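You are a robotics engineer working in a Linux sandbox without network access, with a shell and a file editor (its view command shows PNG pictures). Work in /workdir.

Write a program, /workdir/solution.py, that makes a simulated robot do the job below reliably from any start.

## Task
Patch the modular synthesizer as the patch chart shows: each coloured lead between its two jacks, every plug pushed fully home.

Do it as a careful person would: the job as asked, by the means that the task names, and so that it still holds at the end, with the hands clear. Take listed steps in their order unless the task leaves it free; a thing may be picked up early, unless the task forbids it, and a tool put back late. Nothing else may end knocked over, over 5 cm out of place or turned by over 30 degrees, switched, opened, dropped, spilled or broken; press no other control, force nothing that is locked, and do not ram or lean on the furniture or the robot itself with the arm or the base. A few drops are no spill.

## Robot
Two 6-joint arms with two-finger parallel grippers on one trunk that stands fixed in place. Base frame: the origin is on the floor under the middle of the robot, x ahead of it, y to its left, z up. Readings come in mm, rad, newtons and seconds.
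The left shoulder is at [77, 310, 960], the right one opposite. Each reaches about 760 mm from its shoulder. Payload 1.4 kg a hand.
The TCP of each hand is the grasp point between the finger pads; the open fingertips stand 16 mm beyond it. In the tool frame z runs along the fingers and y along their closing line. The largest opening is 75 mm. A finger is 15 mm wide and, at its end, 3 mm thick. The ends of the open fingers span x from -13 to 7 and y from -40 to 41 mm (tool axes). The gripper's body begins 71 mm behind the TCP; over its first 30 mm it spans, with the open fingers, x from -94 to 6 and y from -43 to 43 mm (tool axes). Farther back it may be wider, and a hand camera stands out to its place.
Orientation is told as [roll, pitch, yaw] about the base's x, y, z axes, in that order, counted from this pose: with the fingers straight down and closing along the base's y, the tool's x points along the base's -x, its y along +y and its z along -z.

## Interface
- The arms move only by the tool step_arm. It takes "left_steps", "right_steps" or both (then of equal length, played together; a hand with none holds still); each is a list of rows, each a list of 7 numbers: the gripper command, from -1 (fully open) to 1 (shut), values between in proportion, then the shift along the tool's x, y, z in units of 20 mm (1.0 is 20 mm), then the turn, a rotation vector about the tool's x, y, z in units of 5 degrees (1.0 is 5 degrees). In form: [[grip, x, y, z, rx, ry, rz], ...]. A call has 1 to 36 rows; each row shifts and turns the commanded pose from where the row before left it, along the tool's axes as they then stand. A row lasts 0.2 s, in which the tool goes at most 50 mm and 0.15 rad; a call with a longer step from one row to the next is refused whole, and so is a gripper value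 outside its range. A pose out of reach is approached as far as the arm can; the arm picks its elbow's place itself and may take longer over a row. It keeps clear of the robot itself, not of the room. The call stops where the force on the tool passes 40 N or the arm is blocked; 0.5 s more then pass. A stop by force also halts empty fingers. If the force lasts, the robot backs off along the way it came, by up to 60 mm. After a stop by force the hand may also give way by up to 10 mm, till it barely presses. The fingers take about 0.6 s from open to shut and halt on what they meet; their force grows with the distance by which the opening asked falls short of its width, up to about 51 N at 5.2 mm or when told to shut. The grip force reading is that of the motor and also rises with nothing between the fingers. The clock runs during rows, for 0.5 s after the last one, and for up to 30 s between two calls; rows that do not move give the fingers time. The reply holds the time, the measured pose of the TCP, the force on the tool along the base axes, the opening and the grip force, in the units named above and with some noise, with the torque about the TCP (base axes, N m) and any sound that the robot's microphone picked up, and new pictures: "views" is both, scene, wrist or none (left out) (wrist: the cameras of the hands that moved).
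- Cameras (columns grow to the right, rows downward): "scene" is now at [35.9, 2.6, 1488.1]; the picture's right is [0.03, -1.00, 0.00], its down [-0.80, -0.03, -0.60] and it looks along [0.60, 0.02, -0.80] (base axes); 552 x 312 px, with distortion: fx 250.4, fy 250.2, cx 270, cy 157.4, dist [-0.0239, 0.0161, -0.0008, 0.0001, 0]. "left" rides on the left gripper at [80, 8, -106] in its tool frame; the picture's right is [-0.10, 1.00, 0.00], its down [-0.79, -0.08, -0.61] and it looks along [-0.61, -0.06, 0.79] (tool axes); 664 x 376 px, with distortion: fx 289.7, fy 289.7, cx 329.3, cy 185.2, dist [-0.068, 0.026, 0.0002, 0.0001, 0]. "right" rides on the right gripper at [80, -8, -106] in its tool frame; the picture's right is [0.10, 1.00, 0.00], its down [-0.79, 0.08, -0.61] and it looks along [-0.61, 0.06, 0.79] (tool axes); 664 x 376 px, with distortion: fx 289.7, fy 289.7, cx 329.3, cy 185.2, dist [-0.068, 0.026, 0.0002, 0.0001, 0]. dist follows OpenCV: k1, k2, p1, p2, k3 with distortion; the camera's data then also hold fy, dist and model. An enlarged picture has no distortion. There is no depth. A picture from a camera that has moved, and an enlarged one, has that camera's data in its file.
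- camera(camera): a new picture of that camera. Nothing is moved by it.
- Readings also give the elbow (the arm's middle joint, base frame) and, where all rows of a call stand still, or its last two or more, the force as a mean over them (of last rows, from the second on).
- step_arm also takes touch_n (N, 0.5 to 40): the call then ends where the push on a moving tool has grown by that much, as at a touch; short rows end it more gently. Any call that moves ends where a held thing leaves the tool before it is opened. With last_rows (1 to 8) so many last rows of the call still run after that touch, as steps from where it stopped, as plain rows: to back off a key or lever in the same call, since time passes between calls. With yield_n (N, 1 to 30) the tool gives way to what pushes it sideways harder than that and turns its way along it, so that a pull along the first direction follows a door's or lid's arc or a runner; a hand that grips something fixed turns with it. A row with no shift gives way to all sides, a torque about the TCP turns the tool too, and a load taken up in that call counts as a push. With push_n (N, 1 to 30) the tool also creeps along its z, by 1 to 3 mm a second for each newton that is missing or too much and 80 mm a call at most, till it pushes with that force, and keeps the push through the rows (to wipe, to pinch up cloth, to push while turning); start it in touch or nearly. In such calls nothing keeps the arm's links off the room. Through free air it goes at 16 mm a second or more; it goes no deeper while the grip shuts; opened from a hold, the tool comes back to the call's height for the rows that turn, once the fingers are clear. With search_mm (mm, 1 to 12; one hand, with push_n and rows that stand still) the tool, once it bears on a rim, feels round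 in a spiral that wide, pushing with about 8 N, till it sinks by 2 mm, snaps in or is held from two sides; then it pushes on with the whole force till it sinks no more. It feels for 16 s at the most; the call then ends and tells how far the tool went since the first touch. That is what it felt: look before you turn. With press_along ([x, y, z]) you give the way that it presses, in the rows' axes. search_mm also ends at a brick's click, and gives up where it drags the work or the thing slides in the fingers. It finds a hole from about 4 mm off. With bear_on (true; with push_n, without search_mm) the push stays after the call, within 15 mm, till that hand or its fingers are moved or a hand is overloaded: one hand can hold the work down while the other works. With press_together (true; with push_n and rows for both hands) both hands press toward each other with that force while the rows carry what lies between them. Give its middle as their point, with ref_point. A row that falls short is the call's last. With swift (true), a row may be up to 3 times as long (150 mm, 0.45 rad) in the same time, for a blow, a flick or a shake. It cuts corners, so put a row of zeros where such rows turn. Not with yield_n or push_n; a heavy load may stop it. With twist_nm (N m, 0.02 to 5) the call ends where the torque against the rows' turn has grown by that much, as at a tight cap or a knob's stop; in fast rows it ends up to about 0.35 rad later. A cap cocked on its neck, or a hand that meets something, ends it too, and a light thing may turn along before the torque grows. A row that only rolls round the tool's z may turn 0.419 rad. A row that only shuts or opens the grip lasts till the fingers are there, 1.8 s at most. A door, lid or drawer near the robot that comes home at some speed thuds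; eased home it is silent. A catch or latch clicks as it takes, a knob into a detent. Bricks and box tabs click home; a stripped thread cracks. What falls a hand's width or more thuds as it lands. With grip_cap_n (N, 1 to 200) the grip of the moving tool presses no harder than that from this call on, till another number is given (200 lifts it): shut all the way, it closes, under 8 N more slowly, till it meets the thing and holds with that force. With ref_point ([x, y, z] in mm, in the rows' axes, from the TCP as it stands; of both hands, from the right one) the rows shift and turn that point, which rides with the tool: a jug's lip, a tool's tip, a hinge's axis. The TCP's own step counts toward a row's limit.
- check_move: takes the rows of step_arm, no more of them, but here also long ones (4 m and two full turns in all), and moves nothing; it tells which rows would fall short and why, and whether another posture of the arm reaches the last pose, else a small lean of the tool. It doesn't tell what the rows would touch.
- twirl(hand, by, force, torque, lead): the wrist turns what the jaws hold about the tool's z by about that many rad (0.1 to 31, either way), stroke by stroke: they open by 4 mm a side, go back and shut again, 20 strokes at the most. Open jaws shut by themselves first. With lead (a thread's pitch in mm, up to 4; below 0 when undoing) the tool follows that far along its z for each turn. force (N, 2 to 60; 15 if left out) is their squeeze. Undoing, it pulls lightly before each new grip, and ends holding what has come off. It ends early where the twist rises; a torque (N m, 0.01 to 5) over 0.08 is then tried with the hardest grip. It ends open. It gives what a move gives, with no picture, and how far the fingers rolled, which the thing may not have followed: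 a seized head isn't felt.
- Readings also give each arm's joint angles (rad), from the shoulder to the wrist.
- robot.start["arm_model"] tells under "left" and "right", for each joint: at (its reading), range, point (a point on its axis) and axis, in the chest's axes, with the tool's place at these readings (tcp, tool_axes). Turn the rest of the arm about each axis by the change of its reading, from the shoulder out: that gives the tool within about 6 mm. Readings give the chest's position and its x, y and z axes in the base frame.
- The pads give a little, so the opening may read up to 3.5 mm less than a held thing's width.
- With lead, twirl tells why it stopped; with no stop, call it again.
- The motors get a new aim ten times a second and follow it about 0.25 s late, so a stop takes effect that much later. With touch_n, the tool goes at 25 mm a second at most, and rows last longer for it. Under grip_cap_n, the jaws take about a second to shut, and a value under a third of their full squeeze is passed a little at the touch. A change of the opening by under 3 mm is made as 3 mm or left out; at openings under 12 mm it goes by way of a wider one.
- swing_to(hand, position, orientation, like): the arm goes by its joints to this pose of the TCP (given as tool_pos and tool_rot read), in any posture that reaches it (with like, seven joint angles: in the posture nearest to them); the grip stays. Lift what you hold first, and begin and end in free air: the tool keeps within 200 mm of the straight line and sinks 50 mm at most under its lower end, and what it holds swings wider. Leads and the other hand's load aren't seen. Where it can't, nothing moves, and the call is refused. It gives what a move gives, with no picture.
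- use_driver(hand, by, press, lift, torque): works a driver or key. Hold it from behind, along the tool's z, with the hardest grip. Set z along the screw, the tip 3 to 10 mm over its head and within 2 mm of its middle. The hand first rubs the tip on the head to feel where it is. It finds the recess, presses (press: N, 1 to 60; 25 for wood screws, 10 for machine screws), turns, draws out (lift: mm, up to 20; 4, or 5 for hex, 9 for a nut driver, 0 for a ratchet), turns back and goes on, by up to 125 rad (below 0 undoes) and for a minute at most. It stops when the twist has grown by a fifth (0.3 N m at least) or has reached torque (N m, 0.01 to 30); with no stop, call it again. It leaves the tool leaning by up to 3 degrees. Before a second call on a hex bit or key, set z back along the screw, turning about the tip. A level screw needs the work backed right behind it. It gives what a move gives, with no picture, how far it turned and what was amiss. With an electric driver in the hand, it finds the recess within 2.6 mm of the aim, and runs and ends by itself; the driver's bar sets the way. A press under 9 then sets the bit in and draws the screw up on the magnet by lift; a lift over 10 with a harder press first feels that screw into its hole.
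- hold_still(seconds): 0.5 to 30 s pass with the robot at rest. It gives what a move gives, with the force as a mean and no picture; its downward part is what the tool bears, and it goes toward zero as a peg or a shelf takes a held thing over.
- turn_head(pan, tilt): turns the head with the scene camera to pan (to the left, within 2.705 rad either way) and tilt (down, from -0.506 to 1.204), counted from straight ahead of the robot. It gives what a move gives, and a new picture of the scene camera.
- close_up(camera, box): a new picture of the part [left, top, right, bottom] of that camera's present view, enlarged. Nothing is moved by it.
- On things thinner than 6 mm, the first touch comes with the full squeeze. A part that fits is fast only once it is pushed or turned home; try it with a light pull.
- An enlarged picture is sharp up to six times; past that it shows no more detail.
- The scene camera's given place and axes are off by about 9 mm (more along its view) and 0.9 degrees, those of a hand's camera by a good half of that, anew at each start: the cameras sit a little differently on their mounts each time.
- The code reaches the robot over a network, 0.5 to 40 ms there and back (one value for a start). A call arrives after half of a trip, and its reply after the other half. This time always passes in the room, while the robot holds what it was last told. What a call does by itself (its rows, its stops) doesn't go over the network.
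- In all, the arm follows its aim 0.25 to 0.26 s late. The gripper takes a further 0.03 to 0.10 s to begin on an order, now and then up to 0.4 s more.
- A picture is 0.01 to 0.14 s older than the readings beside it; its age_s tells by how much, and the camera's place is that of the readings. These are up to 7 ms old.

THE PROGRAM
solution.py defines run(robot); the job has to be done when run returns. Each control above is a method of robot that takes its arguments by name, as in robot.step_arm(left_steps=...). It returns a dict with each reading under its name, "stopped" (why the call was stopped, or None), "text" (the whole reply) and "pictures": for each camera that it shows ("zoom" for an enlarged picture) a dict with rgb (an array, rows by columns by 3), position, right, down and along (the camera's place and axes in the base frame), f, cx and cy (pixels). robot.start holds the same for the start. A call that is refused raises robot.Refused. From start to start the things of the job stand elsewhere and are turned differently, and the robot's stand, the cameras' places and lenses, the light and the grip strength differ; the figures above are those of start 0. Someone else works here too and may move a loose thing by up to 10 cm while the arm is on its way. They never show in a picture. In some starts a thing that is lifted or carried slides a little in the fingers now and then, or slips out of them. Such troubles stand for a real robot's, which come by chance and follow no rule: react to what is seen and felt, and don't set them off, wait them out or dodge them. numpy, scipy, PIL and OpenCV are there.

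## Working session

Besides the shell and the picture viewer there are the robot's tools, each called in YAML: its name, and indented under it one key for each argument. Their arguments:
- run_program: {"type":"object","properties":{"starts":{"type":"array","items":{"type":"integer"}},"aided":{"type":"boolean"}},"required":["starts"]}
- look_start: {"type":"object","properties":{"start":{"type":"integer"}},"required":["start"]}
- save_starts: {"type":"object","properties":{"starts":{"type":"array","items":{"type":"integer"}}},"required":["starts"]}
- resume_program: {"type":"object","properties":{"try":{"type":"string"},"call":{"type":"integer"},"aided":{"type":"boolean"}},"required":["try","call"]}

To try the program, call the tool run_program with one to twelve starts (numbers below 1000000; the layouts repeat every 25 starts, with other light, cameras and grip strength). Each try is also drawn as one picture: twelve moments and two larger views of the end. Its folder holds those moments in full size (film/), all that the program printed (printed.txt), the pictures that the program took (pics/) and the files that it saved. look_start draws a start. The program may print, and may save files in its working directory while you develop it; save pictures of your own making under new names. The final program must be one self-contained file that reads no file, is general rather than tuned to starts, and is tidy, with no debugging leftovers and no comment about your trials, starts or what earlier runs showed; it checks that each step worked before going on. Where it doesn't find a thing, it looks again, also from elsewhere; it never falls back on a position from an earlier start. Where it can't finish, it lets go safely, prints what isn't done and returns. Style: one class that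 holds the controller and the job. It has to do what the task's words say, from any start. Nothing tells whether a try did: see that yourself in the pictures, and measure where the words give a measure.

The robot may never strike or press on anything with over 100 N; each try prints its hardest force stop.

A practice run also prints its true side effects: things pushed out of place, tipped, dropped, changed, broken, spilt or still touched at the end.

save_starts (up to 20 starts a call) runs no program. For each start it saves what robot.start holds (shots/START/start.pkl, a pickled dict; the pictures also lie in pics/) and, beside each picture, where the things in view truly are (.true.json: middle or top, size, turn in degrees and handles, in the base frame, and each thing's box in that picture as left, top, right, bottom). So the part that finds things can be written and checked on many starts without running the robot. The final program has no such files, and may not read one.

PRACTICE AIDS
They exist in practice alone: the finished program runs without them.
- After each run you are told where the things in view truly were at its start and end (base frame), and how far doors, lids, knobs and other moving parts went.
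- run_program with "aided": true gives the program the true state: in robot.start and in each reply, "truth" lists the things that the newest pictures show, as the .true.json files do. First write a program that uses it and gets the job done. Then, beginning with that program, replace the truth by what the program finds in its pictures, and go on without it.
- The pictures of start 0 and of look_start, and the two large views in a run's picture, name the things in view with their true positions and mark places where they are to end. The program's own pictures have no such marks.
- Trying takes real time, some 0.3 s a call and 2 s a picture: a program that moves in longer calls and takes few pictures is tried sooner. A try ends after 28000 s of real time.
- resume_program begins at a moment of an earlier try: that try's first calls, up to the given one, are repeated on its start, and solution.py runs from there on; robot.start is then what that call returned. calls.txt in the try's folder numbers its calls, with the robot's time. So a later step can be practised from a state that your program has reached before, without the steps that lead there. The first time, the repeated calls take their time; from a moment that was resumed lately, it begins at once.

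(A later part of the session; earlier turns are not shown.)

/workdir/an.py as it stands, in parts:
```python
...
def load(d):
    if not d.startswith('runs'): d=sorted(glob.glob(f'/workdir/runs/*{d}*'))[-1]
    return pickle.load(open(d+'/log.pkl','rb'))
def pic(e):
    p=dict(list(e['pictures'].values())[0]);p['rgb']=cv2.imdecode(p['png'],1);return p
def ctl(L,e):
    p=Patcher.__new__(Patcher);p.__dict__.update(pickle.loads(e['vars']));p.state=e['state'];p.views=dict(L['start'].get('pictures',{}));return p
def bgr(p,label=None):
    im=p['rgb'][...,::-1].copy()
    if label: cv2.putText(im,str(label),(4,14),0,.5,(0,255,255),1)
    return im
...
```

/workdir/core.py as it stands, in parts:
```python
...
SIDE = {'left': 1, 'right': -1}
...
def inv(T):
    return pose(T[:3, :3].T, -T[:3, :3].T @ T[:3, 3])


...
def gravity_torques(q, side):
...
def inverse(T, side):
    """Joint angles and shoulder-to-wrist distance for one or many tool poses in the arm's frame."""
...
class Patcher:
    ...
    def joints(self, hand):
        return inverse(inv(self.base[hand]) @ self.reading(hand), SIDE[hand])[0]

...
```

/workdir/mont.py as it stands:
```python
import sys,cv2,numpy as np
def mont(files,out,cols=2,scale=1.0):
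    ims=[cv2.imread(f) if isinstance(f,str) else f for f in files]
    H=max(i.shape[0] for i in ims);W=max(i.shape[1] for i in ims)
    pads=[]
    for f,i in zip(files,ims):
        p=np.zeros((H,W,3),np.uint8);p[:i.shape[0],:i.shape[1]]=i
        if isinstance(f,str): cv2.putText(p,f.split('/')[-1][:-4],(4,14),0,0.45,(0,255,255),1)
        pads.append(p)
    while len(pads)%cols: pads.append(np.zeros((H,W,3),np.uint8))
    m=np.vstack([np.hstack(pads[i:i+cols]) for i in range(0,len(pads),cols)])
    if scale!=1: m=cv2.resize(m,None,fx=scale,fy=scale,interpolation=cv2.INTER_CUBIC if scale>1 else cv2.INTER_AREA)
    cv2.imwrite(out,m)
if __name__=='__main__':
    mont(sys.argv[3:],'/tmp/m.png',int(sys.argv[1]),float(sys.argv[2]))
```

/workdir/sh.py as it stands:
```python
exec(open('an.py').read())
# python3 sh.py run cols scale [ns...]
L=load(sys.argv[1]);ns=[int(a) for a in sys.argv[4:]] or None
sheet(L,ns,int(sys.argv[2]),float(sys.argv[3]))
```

```bash
cd /workdir && cat e5.py e10.py e11.py e12.py; ls runs; ls shots/0 shots/0/pics; cat shots/0/pics/*scene.true.json | head -c 5000
```

```text
def setup(p,hands):
    for h in SIDE: p.park(h)
    print(p.find_synth(),p.synth[:3,3],np.degrees(turn_of(p.synth[:3,:3])))
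    S=p.synth
    for h in hands:
        sd=SIDE[h]
        p.move(h,pose(attitude(0,0),(300,S[1,3]*.5+sd*90,900)),step=35,rest=1)
        print(p.find_fingertips(h))
        p.jaws(h,0)
        for i,(hd,tilt,x,y,z) in enumerate([(0,25,-80,60,150),(0,30,-50,-30,70),(35,28,40,110,150),(0,30,-60,150,80)]):
            p.move(h,pose(attitude(-sd*hd,tilt),S[:3,3]*[1,.5,1]+(x,sd*y,z)),rest=1)
            C=p.sight_synth(h,i==0)
            if C is not None:
                D=inv(p.true_pose(h))@C@inv(p.camera_in_tool(h));print(h,D[:3,3],np.degrees(turn_of(D[:3,:3])))
                p.calibrate(h,C)
        print(np.degrees(p.errors[h][:6]),p.errors[h][12:15],p.errors[h][18:])
        p.park(h)
def W(p,hd,tilt,roll,x,y,z): return p.synth@tip_pose(attitude(hd,tilt,roll),np.array([x,y,z],float))
def look(p,other='left',pts=None):
    p.zoom('scene',apply(inv(p.head)@p.synth,[(x,y,0) for x in (-140,310) for y in (-350,220)]))
    if other: p.snap(other)
def job(p):
    setup(p,['right'])
    h='right'
    p.move('left',pose(attitude(-80,30),(400,130,960)))
    p.jaws(h,24)
    p.move(h,W(p,15,25,0,100,-157,150),W(p,15,25,0,170,-157,40),rest=1);show(p,h)
    p.snap(h)
    p.move(h,W(p,15,25,0,170,-157,12),rest=1);show(p,h)
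    p.zoom(h,apply(inv(p.mount[h]),[TIP]),60)
    for z in (8,4,1,-2,-5,-8):
        p.move(h,W(p,15,25,0,170,-157,z),rest=2);show(p,h,f'z{z}')
    p.move(h,W(p,15,25,0,170,-157,-2),rest=2);show(p,h)
    p.zoom(h,apply(inv(p.mount[h]),[TIP]),60)
    p.jaws(h,0,grip_cap_n=20);show(p,h)
    p.zoom(h,apply(inv(p.mount[h]),[TIP]),60)
    p.move(h,W(p,15,25,0,170,-157,60),step=15,rest=1);show(p,h);p.snap(h);look(p)
    p.move(h,W(p,15,35,0,140,-200,200),step=15,rest=1);show(p,h);p.snap(h);look(p)
    p.move(h,W(p,15,35,0,50,-270,260),W(p,0,30,0,-40,-300,260),step=15,rest=1);show(p,h);p.snap(h);look(p)
def job(p):
    h='right';y=JACK_Y[7];X=p.synth[:3,0];Z=np.array([0,0,1.])
    def sh(t='',h=h):
        show(p,h,t);print('   rot',np.degrees(turn_of((inv(p.synth)@p.true_pose(h))[:3,:3]@attitude(0,30).T)),'dq',inverse(inv(p.base[h])@p.command[h],SIDE[h])[0]-p.joints(h),p.state.get(h+'_mean force'));extra(p)
    def see(): p.zoom('left',apply(inv(p.true_pose('left')@p.camera_in_tool('left'))@p.synth,[(-15,y,30)]),40);truth(p,'green')
    g='left'
    p.grip[g]=1.
    p.move(g,W(p,-50,35,0,-60,90,160))
    for i in range(2):
        C=p.sight_synth(g,True)
        if C is not None: p.calibrate(g,C);print('left',p.errors[g][:6]);break
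    p.move(g,W(p,-60,38,0,20,y+90,100));fix(p,g)
    T=W(p,-60,38,0,20,y+90,70)
    p.move(g,T);sh('hold',g)
    for N in (6,12,16):
        press(p,g,T,-Z*N-X*N*.25,rest=1);sh(f'N{N}',g)
    for F in (8,11,13,15,17,19,22):
        T=W(p,0,30,0,apply(inv(p.synth)@p.true_pose(h),TIP)[0],y+.5,32)
        ok=press(p,h,T,X*F,rest=2);sh(f'F{F}')
        if F in(13,17) or not ok: see()
        if not ok: break
    sh('holder',g)
    see();tipzoom(p,h,40)
def job(p):
    h='right';y=JACK_Y[7];X=p.synth[:3,0];Z=np.array([0,0,1.])
    def sh(t='',h=h):
        show(p,h,t);print('   dq',inverse(inv(p.base[h])@p.command[h],SIDE[h])[0]-p.joints(h),p.state.get(h+'_mean force'),p.state.get('sound'));extra(p)
    def see(): p.zoom('left',apply(inv(p.true_pose('left')@p.camera_in_tool('left'))@p.synth,[(-15,y,30)]),40);truth(p,'green')
    g='left'
    T=W(p,-60,38,0,20,y+90,69)
    D=-Z-X*.2
    ok=ramp(p,g,T,[D*N for N in range(12,21)]);sh('ramp',g)
    if not ok:
        ramp(p,g,T,[D*N for N in (4,8,11)]);sh('ramp',g)
        for N in (13,15,17,19): ramp(p,g,T,[D*N]);sh(f'N{N}',g)
    T=W(p,0,30,0,-24,y+.5,32)
    ramp(p,h,T,[X*F for F in (6,8,10,12)]);sh()
    for F in (14,16,18,20,22,24,26,28,30):
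        ok=ramp(p,h,T,[X*F]);sh(f'F{F}')
        x=apply(inv(p.synth)@p.true_pose(h),TIP)[0]
        if F in(18,24) or not ok: see()
        if not ok or x>-10: break
    sh('holder',g)
    see();tipzoom(p,h,40)
def job(p):
    h='right';y=JACK_Y[7];X=p.synth[:3,0];Z=np.array([0,0,1.])
    def sh(t='',h=h):
        show(p,h,t);extra(p)
    def see(): p.zoom('left',apply(inv(p.true_pose('left')@p.camera_in_tool('left'))@p.synth,[(-15,y,30)]),40);truth(p,'green');print(true_synth(p)[:3,3])
    g='left'
    U=W(p,-60,38,0,22,y+90,69)
    ramp(p,g,U,[Z*0],rest=0)
    D=-Z-X*.25
    for F,N in ((18,18),(22,22),(26,24),(30,26)):
        x=apply(inv(p.synth)@p.true_pose(h),TIP)[0]
        if x>-10: break
        T=W(p,0,30,0,max(x,-24),y+.5,32)
        ok=stroke(p,h,T,X*F,g,U,D*N);sh(f'F{F}');sh('holder',g);see()
        if not ok: break
    tipzoom(p,h,40)
003_start0
004_start0
005_start0
006_start0
006_start3
006_start8
007_start1
007_start10
007_start15
007_start21
007_start23
007_start6
008_start0
009_start0
010_start0
011_start0
012_start0
013_start0
014_start0
015_start0
shots/0:
pics
start.pkl

shots/0/pics:
000_left.json
000_left.png
000_left.true.json
000_right.json
000_right.png
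000_right.true.json
000_scene.json
000_scene.png
000_scene.true.json
{"time_s": 0.0, "things": [{"name": "red patch lead", "centre": [625.0, 25.0, 752.0], "corners": [[687.0, 47.0, 755.0], [578.0, 42.0, 751.0], [580.0, 10.0, 751.0], [687.0, 3.0, 755.0]], "top_z": 755.0, "box": [261, 139, 275, 161]}, {"name": "patch plug", "centre": [710.0, 47.0, 755.0], "size": [12.0, 12.0, 51.0], "yaw": -90.0, "tilt": 90, "foot_top_z": [749.0, 761.0], "box": [262, 130, 265, 140]}, {"name": "patch plug", "centre": [710.0, 3.0, 755.0], "size": [12.0, 12.0, 51.0], "yaw": -90.0, "tilt": 90, "foot_top_z": [749.0, 761.0], "box": [272, 130, 276, 140]}, {"name": "yellow patch lead", "centre": [625.0, 115.0, 752.0], "corners": [[687.0, 137.0, 755.0], [579.0, 131.0, 751.0], [576.0, 102.0, 751.0], [687.0, 93.0, 755.0]], "top_z": 755.0, "box": [237, 139, 252, 160]}, {"name": "patch plug", "centre": [710.0, 137.0, 755.0], "size": [12.0, 12.0, 51.0], "yaw": -90.0, "tilt": 90, "foot_top_z": [749.0, 761.0], "box": [239, 130, 243, 139]}, {"name": "patch plug", "centre": [710.0, 93.0, 755.0], "size": [12.0, 12.0, 51.0], "yaw": -90.0, "tilt": 90, "foot_top_z": [749.0, 761.0], "box": [250, 130, 253, 139]}, {"name": "green patch lead", "centre": [625.0, -155.0, 752.0], "corners": [[687.0, -133.0, 755.0], [579.0, -139.0, 751.0], [582.0, -175.0, 751.0], [687.0, -177.0, 755.0]], "top_z": 755.0, "box": [308, 140, 322, 162]}, {"name": "patch plug", "centre": [710.0, -133.0, 755.0], "size": [12.0, 12.0, 51.0], "yaw": -90.0, "tilt": 90, "foot_top_z": [749.0, 761.0], "box": [306, 131, 311, 140]}, {"name": "patch plug", "centre": [710.0, -177.0, 755.0], "size": [12.0, 12.0, 51.0], "yaw": -90.0, "tilt": 90, "foot_top_z": [749.0, 761.0], "box": [318, 131, 321, 141]}, {"name": "blue patch lead", "centre": [625.0, -65.0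, 752.0], "corners": [[687.0, -43.0, 755.0], [578.0, -54.0, 751.0], [579.0, -81.0, 751.0], [687.0, -87.0, 755.0]], "top_z": 755.0, "box": [285, 140, 299, 161]}, {"name": "patch plug", "centre": [710.0, -43.0, 755.0], "size": [12.0, 12.0, 51.0], "yaw": -90.0, "tilt": 90, "foot_top_z": [749.0, 761.0], "box": [284, 131, 287, 140]}, {"name": "patch plug", "centre": [710.0, -87.0, 755.0], "size": [12.0, 12.0, 51.0], "yaw": -90.0, "tilt": 90, "foot_top_z": [749.0, 761.0], "box": [296, 131, 299, 140]}, {"name": "modular synthesizer", "centre": [492.0, -20.0, 791.0], "size": [354.0, 87.0, 85.0], "yaw": -90.0, "tilt": 0, "foot_top_z": [749.0, 834.0], "box": [224, 160, 337, 194]}, {"name": "synthesizer work board", "centre": [535.0, -20.0, 744.0], "size": [420.0, 440.0, 9.0], "yaw": -90.0, "tilt": 0, "foot_top_z": [740.0, 749.0], "box": [212, 128, 348, 235]}]}
```

View /workdir/start0/pics/000_scene.png

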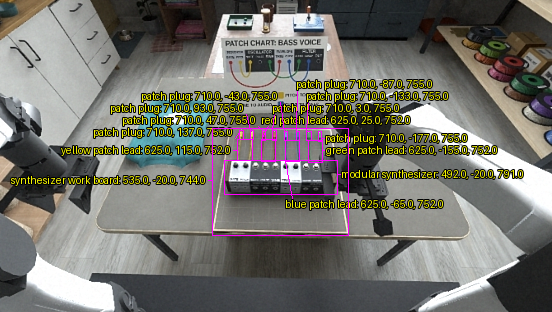

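```bash
cd /workdir && python3 sh.py 010 3 0.9 53 56 57 58 62 64 66 68 69 76 77; cat runs/010*/printed.txt | head -80; cat e8.py e9.py
```

```text
49  r t 55.4 tip [ -50.3 -310.4   -4. ] lag [ 4.5 -0.3  4.9] F [0.8, 1.5, 3.6] w 2.9 21.8 
green [[-90.0, -297.0, -6.0], [-93.0, -316.0, -6.0], [14.0, -342.0, -3.0], [18.0, -297.0, -1.0]]
  plug [  35. -353.   -3.] hd -28.0 tilt 90
  plug [  40. -292.   -2.] hd 14.0 tilt 87
55  r t 63.8 tip [  34.4 -294.8   28.4] lag [ 1.6 -0.9  3.3] F [0.6, -0.5, 0.0] w 27.9 0.0 
no synth
59  r t 65.5 tip [  33.  -294.8   -1.6] lag [ 0.3 -0.9  1.9] F [0.1, -0.2, 1.7] w 27.9 0.2 
61  r t 67.0 tip [  32.9 -294.4   -4.8] lag [ 0.9 -1.9  2.4] F [0.3, -0.4, 0.6] w 27.9 0.1 
63  r t 68.0 tip [  33.2 -293.7   -4.9] lag [ 1.1 -1.2  2.3] F [0.6, 0.0, 0.6] w 11.1 51.8 
green [[-83.0, -290.0, 9.0], [-91.0, -311.0, 10.0], [15.0, -340.0, 1.0], [16.0, -299.0, 39.0]]
  plug [  35. -353.   -2.] hd -33.0 tilt 84
  plug [  39. -294.   38.] hd 14.0 tilt 88
67  r t 74.4 tip [-64.3 -84.7  28.8] lag [ 0.7 -2.2  1.3] F [-2.4, -2.6, 0.5] w 11.1 51.0 
fix [ 0.08 -0.29  0.19] [ 0.01 -0.2   0.1 ]
 left [ 0.06 -0.21  0.15] [ 0.   -0.15  0.08]
green [[-165.0, -123.0, -1.0], [-167.0, -138.0, 3.0], [-101.0, -213.0, 2.0], [-78.0, -84.0, 31.0]]
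  plug [ -92. -234.   -1.] hd -67.0 tilt 82
  plug [-55. -84.  31.] hd 0.0 tilt 88
72  r t 75.5 tip [-55.7 -81.   26.5] lag [-0.  -0.8  0.3] F [-3.4, -2.1, 0.7] w 11.1 50.7 
73  r t 76.2 tip [-48.8 -81.1  28. ] lag [-0.9  0.6  0.7] F [-5.5, -2.0, 1.0] w 11.1 50.7 
74  r t 76.9 tip [-44.4 -82.4  27.3] lag [-1.5  0.7  0.5] F [-1.3, -0.1, -0.7] w 11.1 50.5 
75  r t 77.7 tip [-39.8 -83.   26.9] lag [-1.3  0.3 -0.1] F [-5.9, -2.7, 1.4] w 11.1 51.0 
green [[-145.0, -112.0, 2.0], [-149.0, -126.0, 4.0], [-102.0, -213.0, 2.0], [-55.0, -81.0, 30.0]]
  plug [ -97. -235.   -1.] hd -79.0 tilt 82
  plug [-31. -81.  29.] hd 0.0 tilt 89
def job(p):
    h='right';y=JACK_Y[7]
    def side(): p.zoom('left',apply(inv(p.true_pose('left')@p.camera_in_tool('left'))@p.synth,[(-15,y,30)]),20)
    for i in range(14):
        ok=p.move(h,shifted(p.aim(h),p.synth[:3,0]*2.5),rest=2);show(p,h)
        if not ok: print(p.state['text']);break
        if i in(3,7): side();truth(p,'green')
    print(p.state['text'])
    side();tipzoom(p,h,40);truth(p,'green')
    p.move(h,shifted(p.true_pose(h),p.synth[:3,0]*1),rest=2);show(p,h)
    p.jaws(h,22);show(p,h)
    p.move(h,shifted(p.aim(h),[-5,0,45]));side();tipzoom(p,h,60)
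    p.park(h);look(p);truth(p,'green')
def job(p):
    h='right';y=JACK_Y[7];X=p.synth[:3,0]
    def side(): p.zoom('left',apply(inv(p.true_pose('left')@p.camera_in_tool('left'))@p.synth,[(-15,y,30)]),20);truth(p,'green')
    def sh(t=''):
        show(p,h,t);print('   rot',np.degrees(turn_of((inv(p.synth)@p.true_pose(h))[:3,:3]@attitude(0,30).T)));extra(p)
    for x in (-37,-35,-33.5):
        T=W(p,0,30,0,x,y+.5,30.3);err=T[:3,3]-p.true_pose(h)[:3,3]
        p.move(h,shifted(p.aim(h),err));sh()
    side()
    for F in (1,2,4,6,9,12,15):
        T=W(p,0,30,0,apply(inv(p.synth)@p.true_pose(h),TIP)[0],y+.5,30)
        press(p,h,T,X*F,rest=2);sh(f'F{F}')
        if F in(4,15): side()
    for F in (0,-2,-4,-6,-9,-12):
        x=apply(inv(p.synth)@p.true_pose(h),TIP)[0]
        if x<-35: break
        press(p,h,W(p,0,30,0,x,y+.5,30),X*F,rest=1);sh(f'F{F}')
    p.move(h,W(p,0,30,0,-50,y,30));p.move(h,W(p,0,30,0,-38,y+2,28));sh();side()
    p.call('step_arm',right_steps=[[1.,0,0,0,0,0,0]]*3,push_n=15,search_mm=5,press_along=[-.866,0,.5]);sh('search');side()
```

View /tmp/m.png

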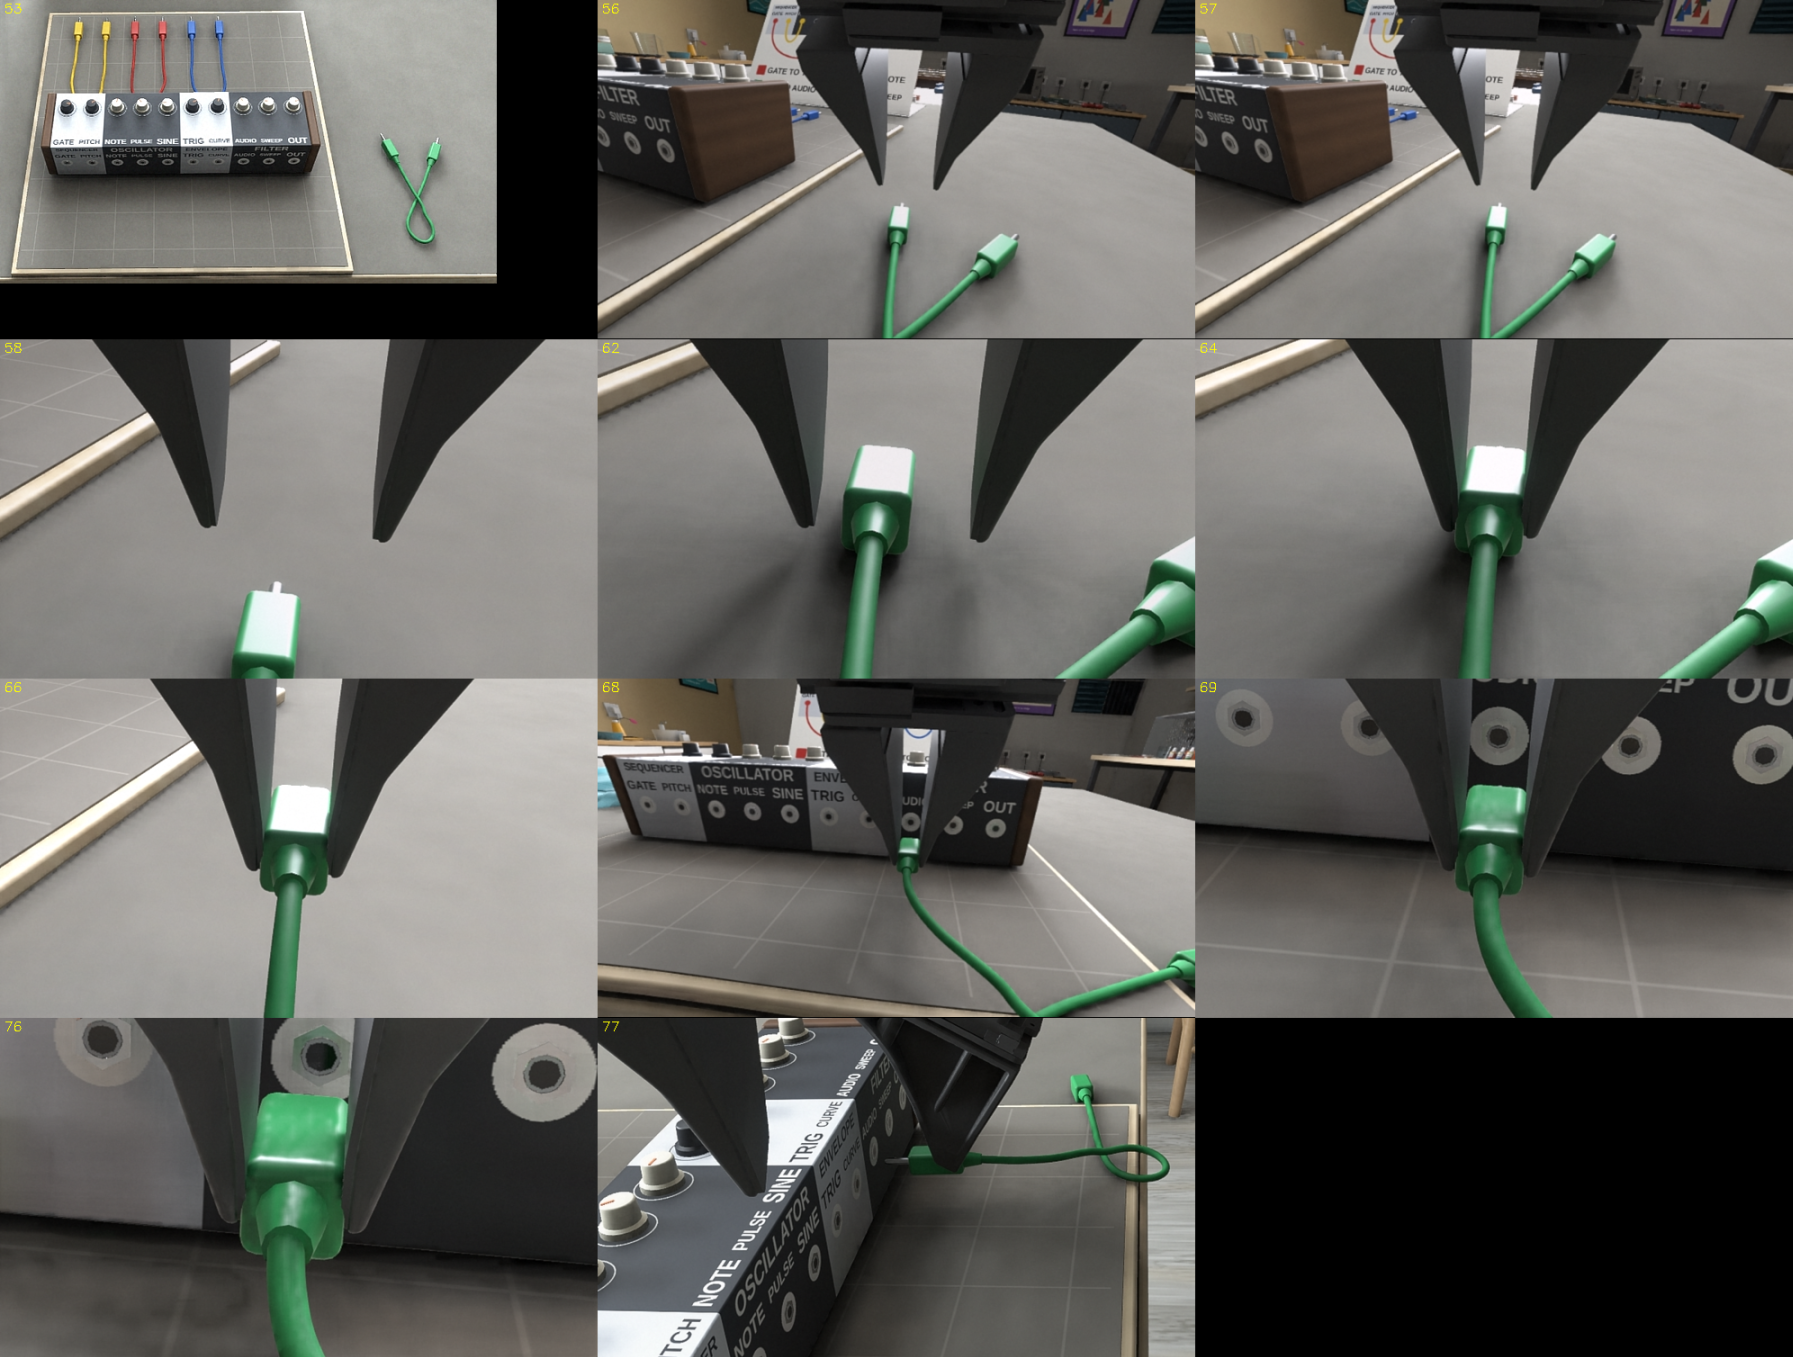

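```bash
cd /workdir && cat > /tmp/lag.py <<'E'
exec(open('/workdir/an.py').read())
for run in ['009','010','011']:
    L=load(run);log=L['log'];prev=None
    print(run)
    for i,e in enumerate(log):
        if e['name']!='step_arm' or 'right_steps' not in e['kw']: continue
        nx=log[i+1] if i+1<len(log) else L
        p=ctl(L,dict(vars=nx['vars'],state=e['state']));h='right'
        qc=inverse(inv(p.base[h])@p.command[h],SIDE[h])[0];q=p.joints(h)
        if prev is not None:
            rest=sum(1 for r in e['kw']['right_steps'] if not any(r[1:]))
            print(e['n'],len(e['kw']['right_steps']),rest,'dqc',((qc-prev[0])*1000).round(0),'dq',((q-prev[1])*1000).round(1),'err',((qc-q)*1000).round(1),'tau',gravity_torques(q,-1)[1:4].round(1))
        prev=qc,q
E
python3 /tmp/lag.py; cat e6.py e7.py
```

```text
009
52 6 1 dqc [  23.  -29.  225. -196.   11.   20.] dq [  15.8  -27.7  228.1 -204.7    5.2   11.7] err [  4.4  -2.4   2.1 -10.7   5.6   2.1] tau [8.6 6.  0.9]
55 8 1 dqc [  85.  -35.  307. -237.   42.   74.] dq [  82.8  -39.1  313.5 -244.6   39.6   67.6] err [ 6.2  1.6 -4.  -2.7  7.6  8.2] tau [7.5 5.2 0.8]
58 8 1 dqc [  79.  202.   83. -230.   32.   72.] dq [  80.6  196.3   81.1 -225.    36.8   74.7] err [ 4.6  7.7 -2.3 -7.9  3.1  5.6] tau [8.  4.1 0.8]
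61 1 1 dqc [0. 0. 0. 0. 0. 0.] dq [-1.   1.3  0.4 -1.7 -0.3 -0.9] err [ 5.6  6.4 -2.7 -6.2  3.4  6.5] tau [8.  4.1 0.8]
62 5 1 dqc [   0. -235. -107.  342.    0.    0.] dq [   2.9 -228.  -105.5  336.8    1.6    2.9] err [ 2.7 -1.1 -4.2 -1.   1.8  3.6] tau [7.3 5.3 0.8]
64 7 0 dqc [-594. -216. -299.  796. -124. -570.] dq [-592.3 -229.  -298.4  793.  -117.9 -565.1] err [ 1.2 11.7 -4.6  1.7 -4.2 -1.6] tau [5.7 5.7 0.3]
010
50 1 1 dqc [0. 0. 0. 0. 0. 0.] dq [ -1.2   0.4  -0.6   1.3 -18.5  -4. ] err [-0.4 12.   3.6  1.6 14.6 -1.4] tau [8.1 4.  0.8]
51 4 0 dqc [   0. -256. -110.  366.    0.    0.] dq [  -1.1 -235.6 -105.4  361.9    2.8   -1.5] err [ 0.7 -8.3 -1.5  5.5 11.7  0.1] tau [7.3 5.3 0.8]
52 6 0 dqc [-389. -216. -299.  796.  -38. -385.] dq [-393.7 -224.4 -282.4  786.4  -29.9 -389.6] err [  5.   -0.3 -17.6  14.7   4.1   4.8] tau [5.8 5.7 0.3]
54 1 1 dqc [0. 0. 0. 0. 0. 0.] dq [-0.9 -0.7 -5.3  5.   1.9  1.2] err [  5.9   0.4 -12.3   9.7   2.2   3.6] tau [5.8 5.7 0.3]
55 15 1 dqc [ 418.  572.   63. -986.  -76.  200.] dq [ 422.5  565.5   49.7 -975.4  -73.7  201.7] err [ 1.5  7.3  1.3 -0.6 -0.4  1.9] tau [9.9 5.1 0.9]
59 4 1 dqc [ -0.  74.  19. -93.   0.  -0.] dq [ -0.2  75.5  23.1 -94.4  -0.1  -0.7] err [ 1.7  6.1 -2.5  0.4 -0.3  2.6] tau [10.1  4.7  0.9]
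60 1 0 dqc [ 2.  6.  2. -8.  1.  2.] dq [ 0.7  3.3  1.9 -7.5  0.8  0.9] err [ 2.9  8.6 -1.9 -0.5 -0.2  3.3] tau [10.1  4.7  0.9]
61 1 0 dqc [ 1.  2.  3. -6.  1.  1.] dq [ 0.3  5.2  0.2 -3.2 -0.4 -0. ] err [ 4.   5.9  0.9 -2.9  0.9  4.6] tau [10.1  4.7  0.9]
63 1 1 dqc [0. 0. 0. 0. 0. 0.] dq [ 1.6 -0.5  3.3 -6.1  0.9  1.9] err [ 2.4  6.4 -2.3  3.3 -0.1  2.7] tau [10.1  4.7  0.9]
65 6 1 dqc [  -3. -118.  -40.  158.   -2.   -3.] dq [   0.6 -105.2  -34.5  149.2   -0.5   -0.6] err [-1.5 -6.8 -7.6 12.3 -1.2  0.4] tau [9.8 5.1 0.9]
67 20 1 dqc [664. -83. 195. -56. 440. 804.] dq [655.1 -98.2 197.1 -54.  431.7 793.3] err [  7.7   8.9 -10.    9.8   6.6  10.8] tau [8.6 4.7 0.8]
72 1 0 dqc [ -9.  29. -41.  10.  -4.  -8.] dq [ -3.3  33.3 -43.1  10.5   1.2  -0.9] err [ 1.9  4.4 -7.9  8.8  1.5  3.3] tau [8.9 4.8 0.8]
73 1 0 dqc [-15.  13. -27.  10.  -7. -14.] dq [ -8.9  12.  -27.4  12.2  -0.5  -8.8] err [-4.2  5.6 -7.8  6.8 -4.5 -2. ] tau [9.1 4.8 0.8]
74 1 0 dqc [-10.  11. -15.   2.  -5. -10.] dq [ -9.   10.2 -13.1   0.4  -3.3  -8.7] err [ -5.5   6.1 -10.    8.4  -5.7  -2.9] tau [9.2 4.8 0.8]
75 1 0 dqc [ -7.  10. -18.   6.  -3.  -6.] dq [ -7.4  11.5 -17.    3.5  -2.6  -9. ] err [ -4.7   4.8 -11.2  11.2  -6.   -0.1] tau [9.3 4.9 0.8]
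011
82 3 2 dqc [ -3.   6. -10.   3.  -2.  -3.] dq [ -4.7   9.1 -12.3   4.8  -1.   -3.8] err [-2.5  4.  -6.8  6.5 -6.8  0. ] tau [9.4 4.9 0.8]
83 3 2 dqc [ -3.   6. -10.   3.  -2.  -3.] dq [-1.5  2.9 -5.9  7.1 -2.9 -2.2] err [ -4.4   7.2 -11.2   2.8  -5.4  -1. ] tau [9.5 4.9 0.8]
84 3 2 dqc [ -3.   6. -10.   3.  -1.  -3.] dq [ -4.6   7.8 -14.5  19.1  -8.9  -3.3] err [ -3.2   5.5  -7.1 -12.9   2.   -0.8] tau [9.5 4.9 0.8]
86 3 2 dqc [ -3.   6. -10.   4.  -1.  -3.] dq [ -0.7   4.2 -10.3  13.2  -1.7  -0.9] err [ -5.8   7.4  -7.2 -22.6   2.2  -3.1] tau [9.6 4.9 0.8]
87 3 2 dqc [ -3.   6. -11.   4.  -1.  -3.] dq [-3.5  6.2 -4.1  2.9 -5.7 -0.4] err [ -5.6   7.4 -13.6 -21.9   6.4  -5.7] tau [9.6 4.9 0.8]
88 3 2 dqc [ -3.   6. -11.   4.  -1.  -3.] dq [ -1.8   4.2 -11.6  15.4  -4.3  -2.7] err [ -7.1   9.4 -12.6 -33.6   9.3  -6. ] tau [9.7 4.9 0.8]
89 3 2 dqc [ -3.   6. -11.   4.  -1.  -3.] dq [-1.3  7.3 -7.   5.5 -4.  -2.8] err [ -9.    8.3 -16.3 -35.4  11.8  -6.1] tau [9.7 4.9 0.7]
91 3 2 dqc [ -3.   6. -11.   4.  -1.  -3.] dq [ -2.7   8.6 -14.7  16.3  -6.2  -4.2] err [ -9.5   5.9 -12.3 -48.   16.5  -4.9] tau [9.8 4.9 0.7]
92 3 2 dqc [ -3.   6. -11.   4.  -1.  -3.] dq [-4.1  5.8 -5.9  6.8 -6.3 -4.5] err [ -8.5   6.4 -17.2 -50.9  21.4  -3.3] tau [9.8 4.9 0.7]
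93 3 2 dqc [ -3.   6. -11.   4.  -1.  -3.] dq [ -1.3   9.8 -11.4  10.   -3.5  -1.5] err [-10.4   2.9 -16.7 -57.   23.5  -4.6] tau [9.9 4.9 0.7]
94 3 2 dqc [ -3.   6. -11.   4.  -1.  -3.] dq [-1.9  2.9 -8.6 11.1 -4.5 -2.7] err [-11.6   6.3 -19.1 -64.2  26.6  -4.8] tau [9.9 4.9 0.7]
95 3 2 dqc [ -3.   6. -11.   4.  -1.  -3.] dq [ 0.9  3.3 -6.5  7.8  2.1  0.8] err [-15.5   9.3 -23.6 -68.   23.2  -8.4] tau [9.9 4.9 0.7]
96 3 2 dqc [ -3.   6. -11.   4.  -1.  -3.] dq [ -1.5  11.3 -12.8  12.1  -3.6  -1.4] err [-17.1   4.4 -22.  -76.   25.4  -9.8] tau [10.   4.9  0.7]
99 4 2 dqc [ 16.  -2.  18.  78. -26.   9.] dq [ 0.1  2.8 -5.7  9.8 -2.1 -0.7] err [-1.3 -0.3  1.3 -8.1  1.6 -0.6] tau [10.   4.9  0.7]
100 1 1 dqc [0. 0. 0. 0. 0. 0.] dq [ 0.8  0.6 -1.7  1.2  0.2  0.7] err [-2.1 -0.9  3.  -9.3  1.4 -1.3] tau [10.   4.9  0.7]
101 2 0 dqc [   6. -111.  -33.  145.    2.    6.] dq [  2.  -96.  -40.9 135.3   1.2   0.7] err [  2.4 -15.6  10.5   0.8   2.5   4.2] tau [9.7 5.3 0.7]
104 11 0 dqc [-1018.  -491.    23.   690.  -302.  -938.] dq [-1023.8  -522.     48.    680.8  -301.3  -936.1] err [  7.9  15.  -14.4   9.6   1.8   1.9] tau [5.7 5.7 0.3]
def job(p):
    h='right'
    p.move('left',pose(attitude(-80,30),(330,200,960)))
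    p.move(h,W(p,0,30,0,30,-310,175),step=15,rest=1);show(p,h);look(p,'left');truth(p,'green')
    p.move(h,W(p,0,30,0,10,-300,130),step=12,rest=1);show(p,h);look(p,'left');truth(p,'green')
    p.move(h,W(p,0,28,0,-40,-270,70),step=12,rest=1);show(p,h);look(p,'left');truth(p,'green')
    p.move(h,W(p,0,25,0,-55,-245,-3),step=12,rest=1);show(p,h);look(p,h);truth(p,'green')
    p.jaws(h,20);p.move(h,W(p,0,25,0,-55,-245,80),rest=1);p.snap(h)
    p.park(h);look(p);truth(p,'green')
def job(p):
    h='right'
    p.move('left',pose(attitude(-80,30),(330,200,960)))
    p.move(h,W(p,0,30,0,10,-270,150),W(p,0,30,0,0,-280,110),W(p,0,28,0,-40,-300,60),W(p,0,25,0,-55,-310,-9),step=15,rest=1);show(p,h)
    p.jaws(h,20);p.move(h,W(p,0,25,0,-55,-310,80));p.park(h);look(p);pl=truth(p,'green')
    m,hd=max(pl,key=lambda a:a[0][1])
    d=np.array([np.cos(np.radians(hd)),np.sin(np.radians(hd)),0])
    g=m+d*(25.5-14-19)
    p.jaws(h,28)
    p.move(h,W(p,hd,30,0,g[0],g[1],80),W(p,hd,30,0,g[0],g[1],25),rest=1);show(p,h);fix(p,h);tipzoom(p,h)
    z=m[2]-6+3.5
    p.move(h,W(p,hd,30,0,g[0],g[1],z+1),step=10,rest=1);show(p,h)
    settle(p,h,W(p,hd,30,0,g[0],g[1],z),3);show(p,h);tipzoom(p,h)
    p.jaws(h,0,grip_cap_n=200);show(p,h);tipzoom(p,h)
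    y=JACK_Y[7]
    p.move(h,W(p,hd,30,0,g[0],g[1],40),step=10,rest=1);tipzoom(p,h);truth(p,'green')
    p.move(h,W(p,0,30,0,-60,-220,50),W(p,0,30,0,-65,y,27.5),step=15,rest=1);show(p,h);fix(p,h);tipzoom(p,h);look(p,'left');truth(p,'green')
    for x in (-55,-48,-44,-40):
        T=W(p,0,30,0,x,y,27.5);err=T[:3,3]-p.true_pose(h)[:3,3]
        p.move(h,shifted(p.aim(h),err));show(p,h)
    tipzoom(p,h,40);truth(p,'green')
    p.zoom('left',apply(inv(p.true_pose('left')@p.camera_in_tool('left'))@p.synth,[(-20,y,30)]),50)
```

```bash
cd /workdir && cat > /tmp/a.py <<'E'
exec(open('/workdir/an.py').read())
ims=[]
for d in sorted(glob.glob('runs/007*')):
    L=load(d)
    for e in L['log']:
        if e['n'] in(5,6):
            ims.append(bgr(pic(e),d[-7:]+str(e['n'])));print(e['kw'])
mont(ims,'/tmp/m.png',3,1)
E
python3 /tmp/a.py; cat e4.py
```

```text
{'camera': 'scene', 'box': [207.42561546901618, 54.04573275641928, 334.7224480231349, 125.99611637396464]}
{'camera': 'scene', 'box': [188.83936144727159, 126.68338394692694, 345.19948460755927, 215.0608448636113]}
{'camera': 'scene', 'box': [189.1015292694563, 41.601226456151174, 335.18171181150154, 124.16828615382892]}
{'camera': 'scene', 'box': [170.5574670522676, 127.31916495014013, 352.6625770316326, 230.24814015586816]}
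{'camera': 'scene', 'box': [205.11118563317876, 65.41457181273068, 319.64460459328717, 130.15085209453107]}
{'camera': 'scene', 'box': [191.03551599225682, 132.5304251569342, 332.3913829462891, 212.42721952225685]}
{'camera': 'scene', 'box': [230.41777455155037, 49.1914927267475, 364.4246098379517, 124.93448658427869]}
{'camera': 'scene', 'box': [218.71096419325443, 126.86132399467644, 383.93364639486197, 220.24805741297635]}
{'camera': 'scene', 'box': [213.12408638118652, 66.85170655919421, 329.3138147317974, 132.52416171388734]}
{'camera': 'scene', 'box': [198.77654302334741, 134.78697088889282, 346.0187275797037, 218.01081433378982]}
{'camera': 'scene', 'box': [174.4599679702309, 46.387888224005735, 315.2601138632042, 125.97057938090367]}
{'camera': 'scene', 'box': [153.97406975204763, 128.61751817835614, 330.2957988280593, 228.27762591697143]}
def job(p):
    for h in SIDE: p.park(h)
    print(p.find_synth(),p.synth[:3,3],np.degrees(turn_of(p.synth[:3,:3])))
    S=p.synth
    p.zoom('scene',apply(inv(p.head)@S,[(x,y,z) for x in (330,450) for y in (-200,200) for z in (0,300)]))
    p.zoom('scene',apply(inv(p.head)@S,[(x,y,0) for x in (-140,310) for y in (-220,220)]))
    for h,sd in SIDE.items():
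        p.move(h,pose(attitude(0,0),(300,S[1,3]*.5+sd*90,900)),step=35,rest=1)
        p.zoom(h,apply(inv(p.mount[h]),[(7,-39,16),(7,39,16)]),30)
        p.jaws(h,0)
        p.move(h,pose(attitude(0,25),(370,S[1,3]*.5+sd*60,900)),rest=1)
        C=p.sight_synth(h,True);print(h,C is not None)
        p.park(h)
```

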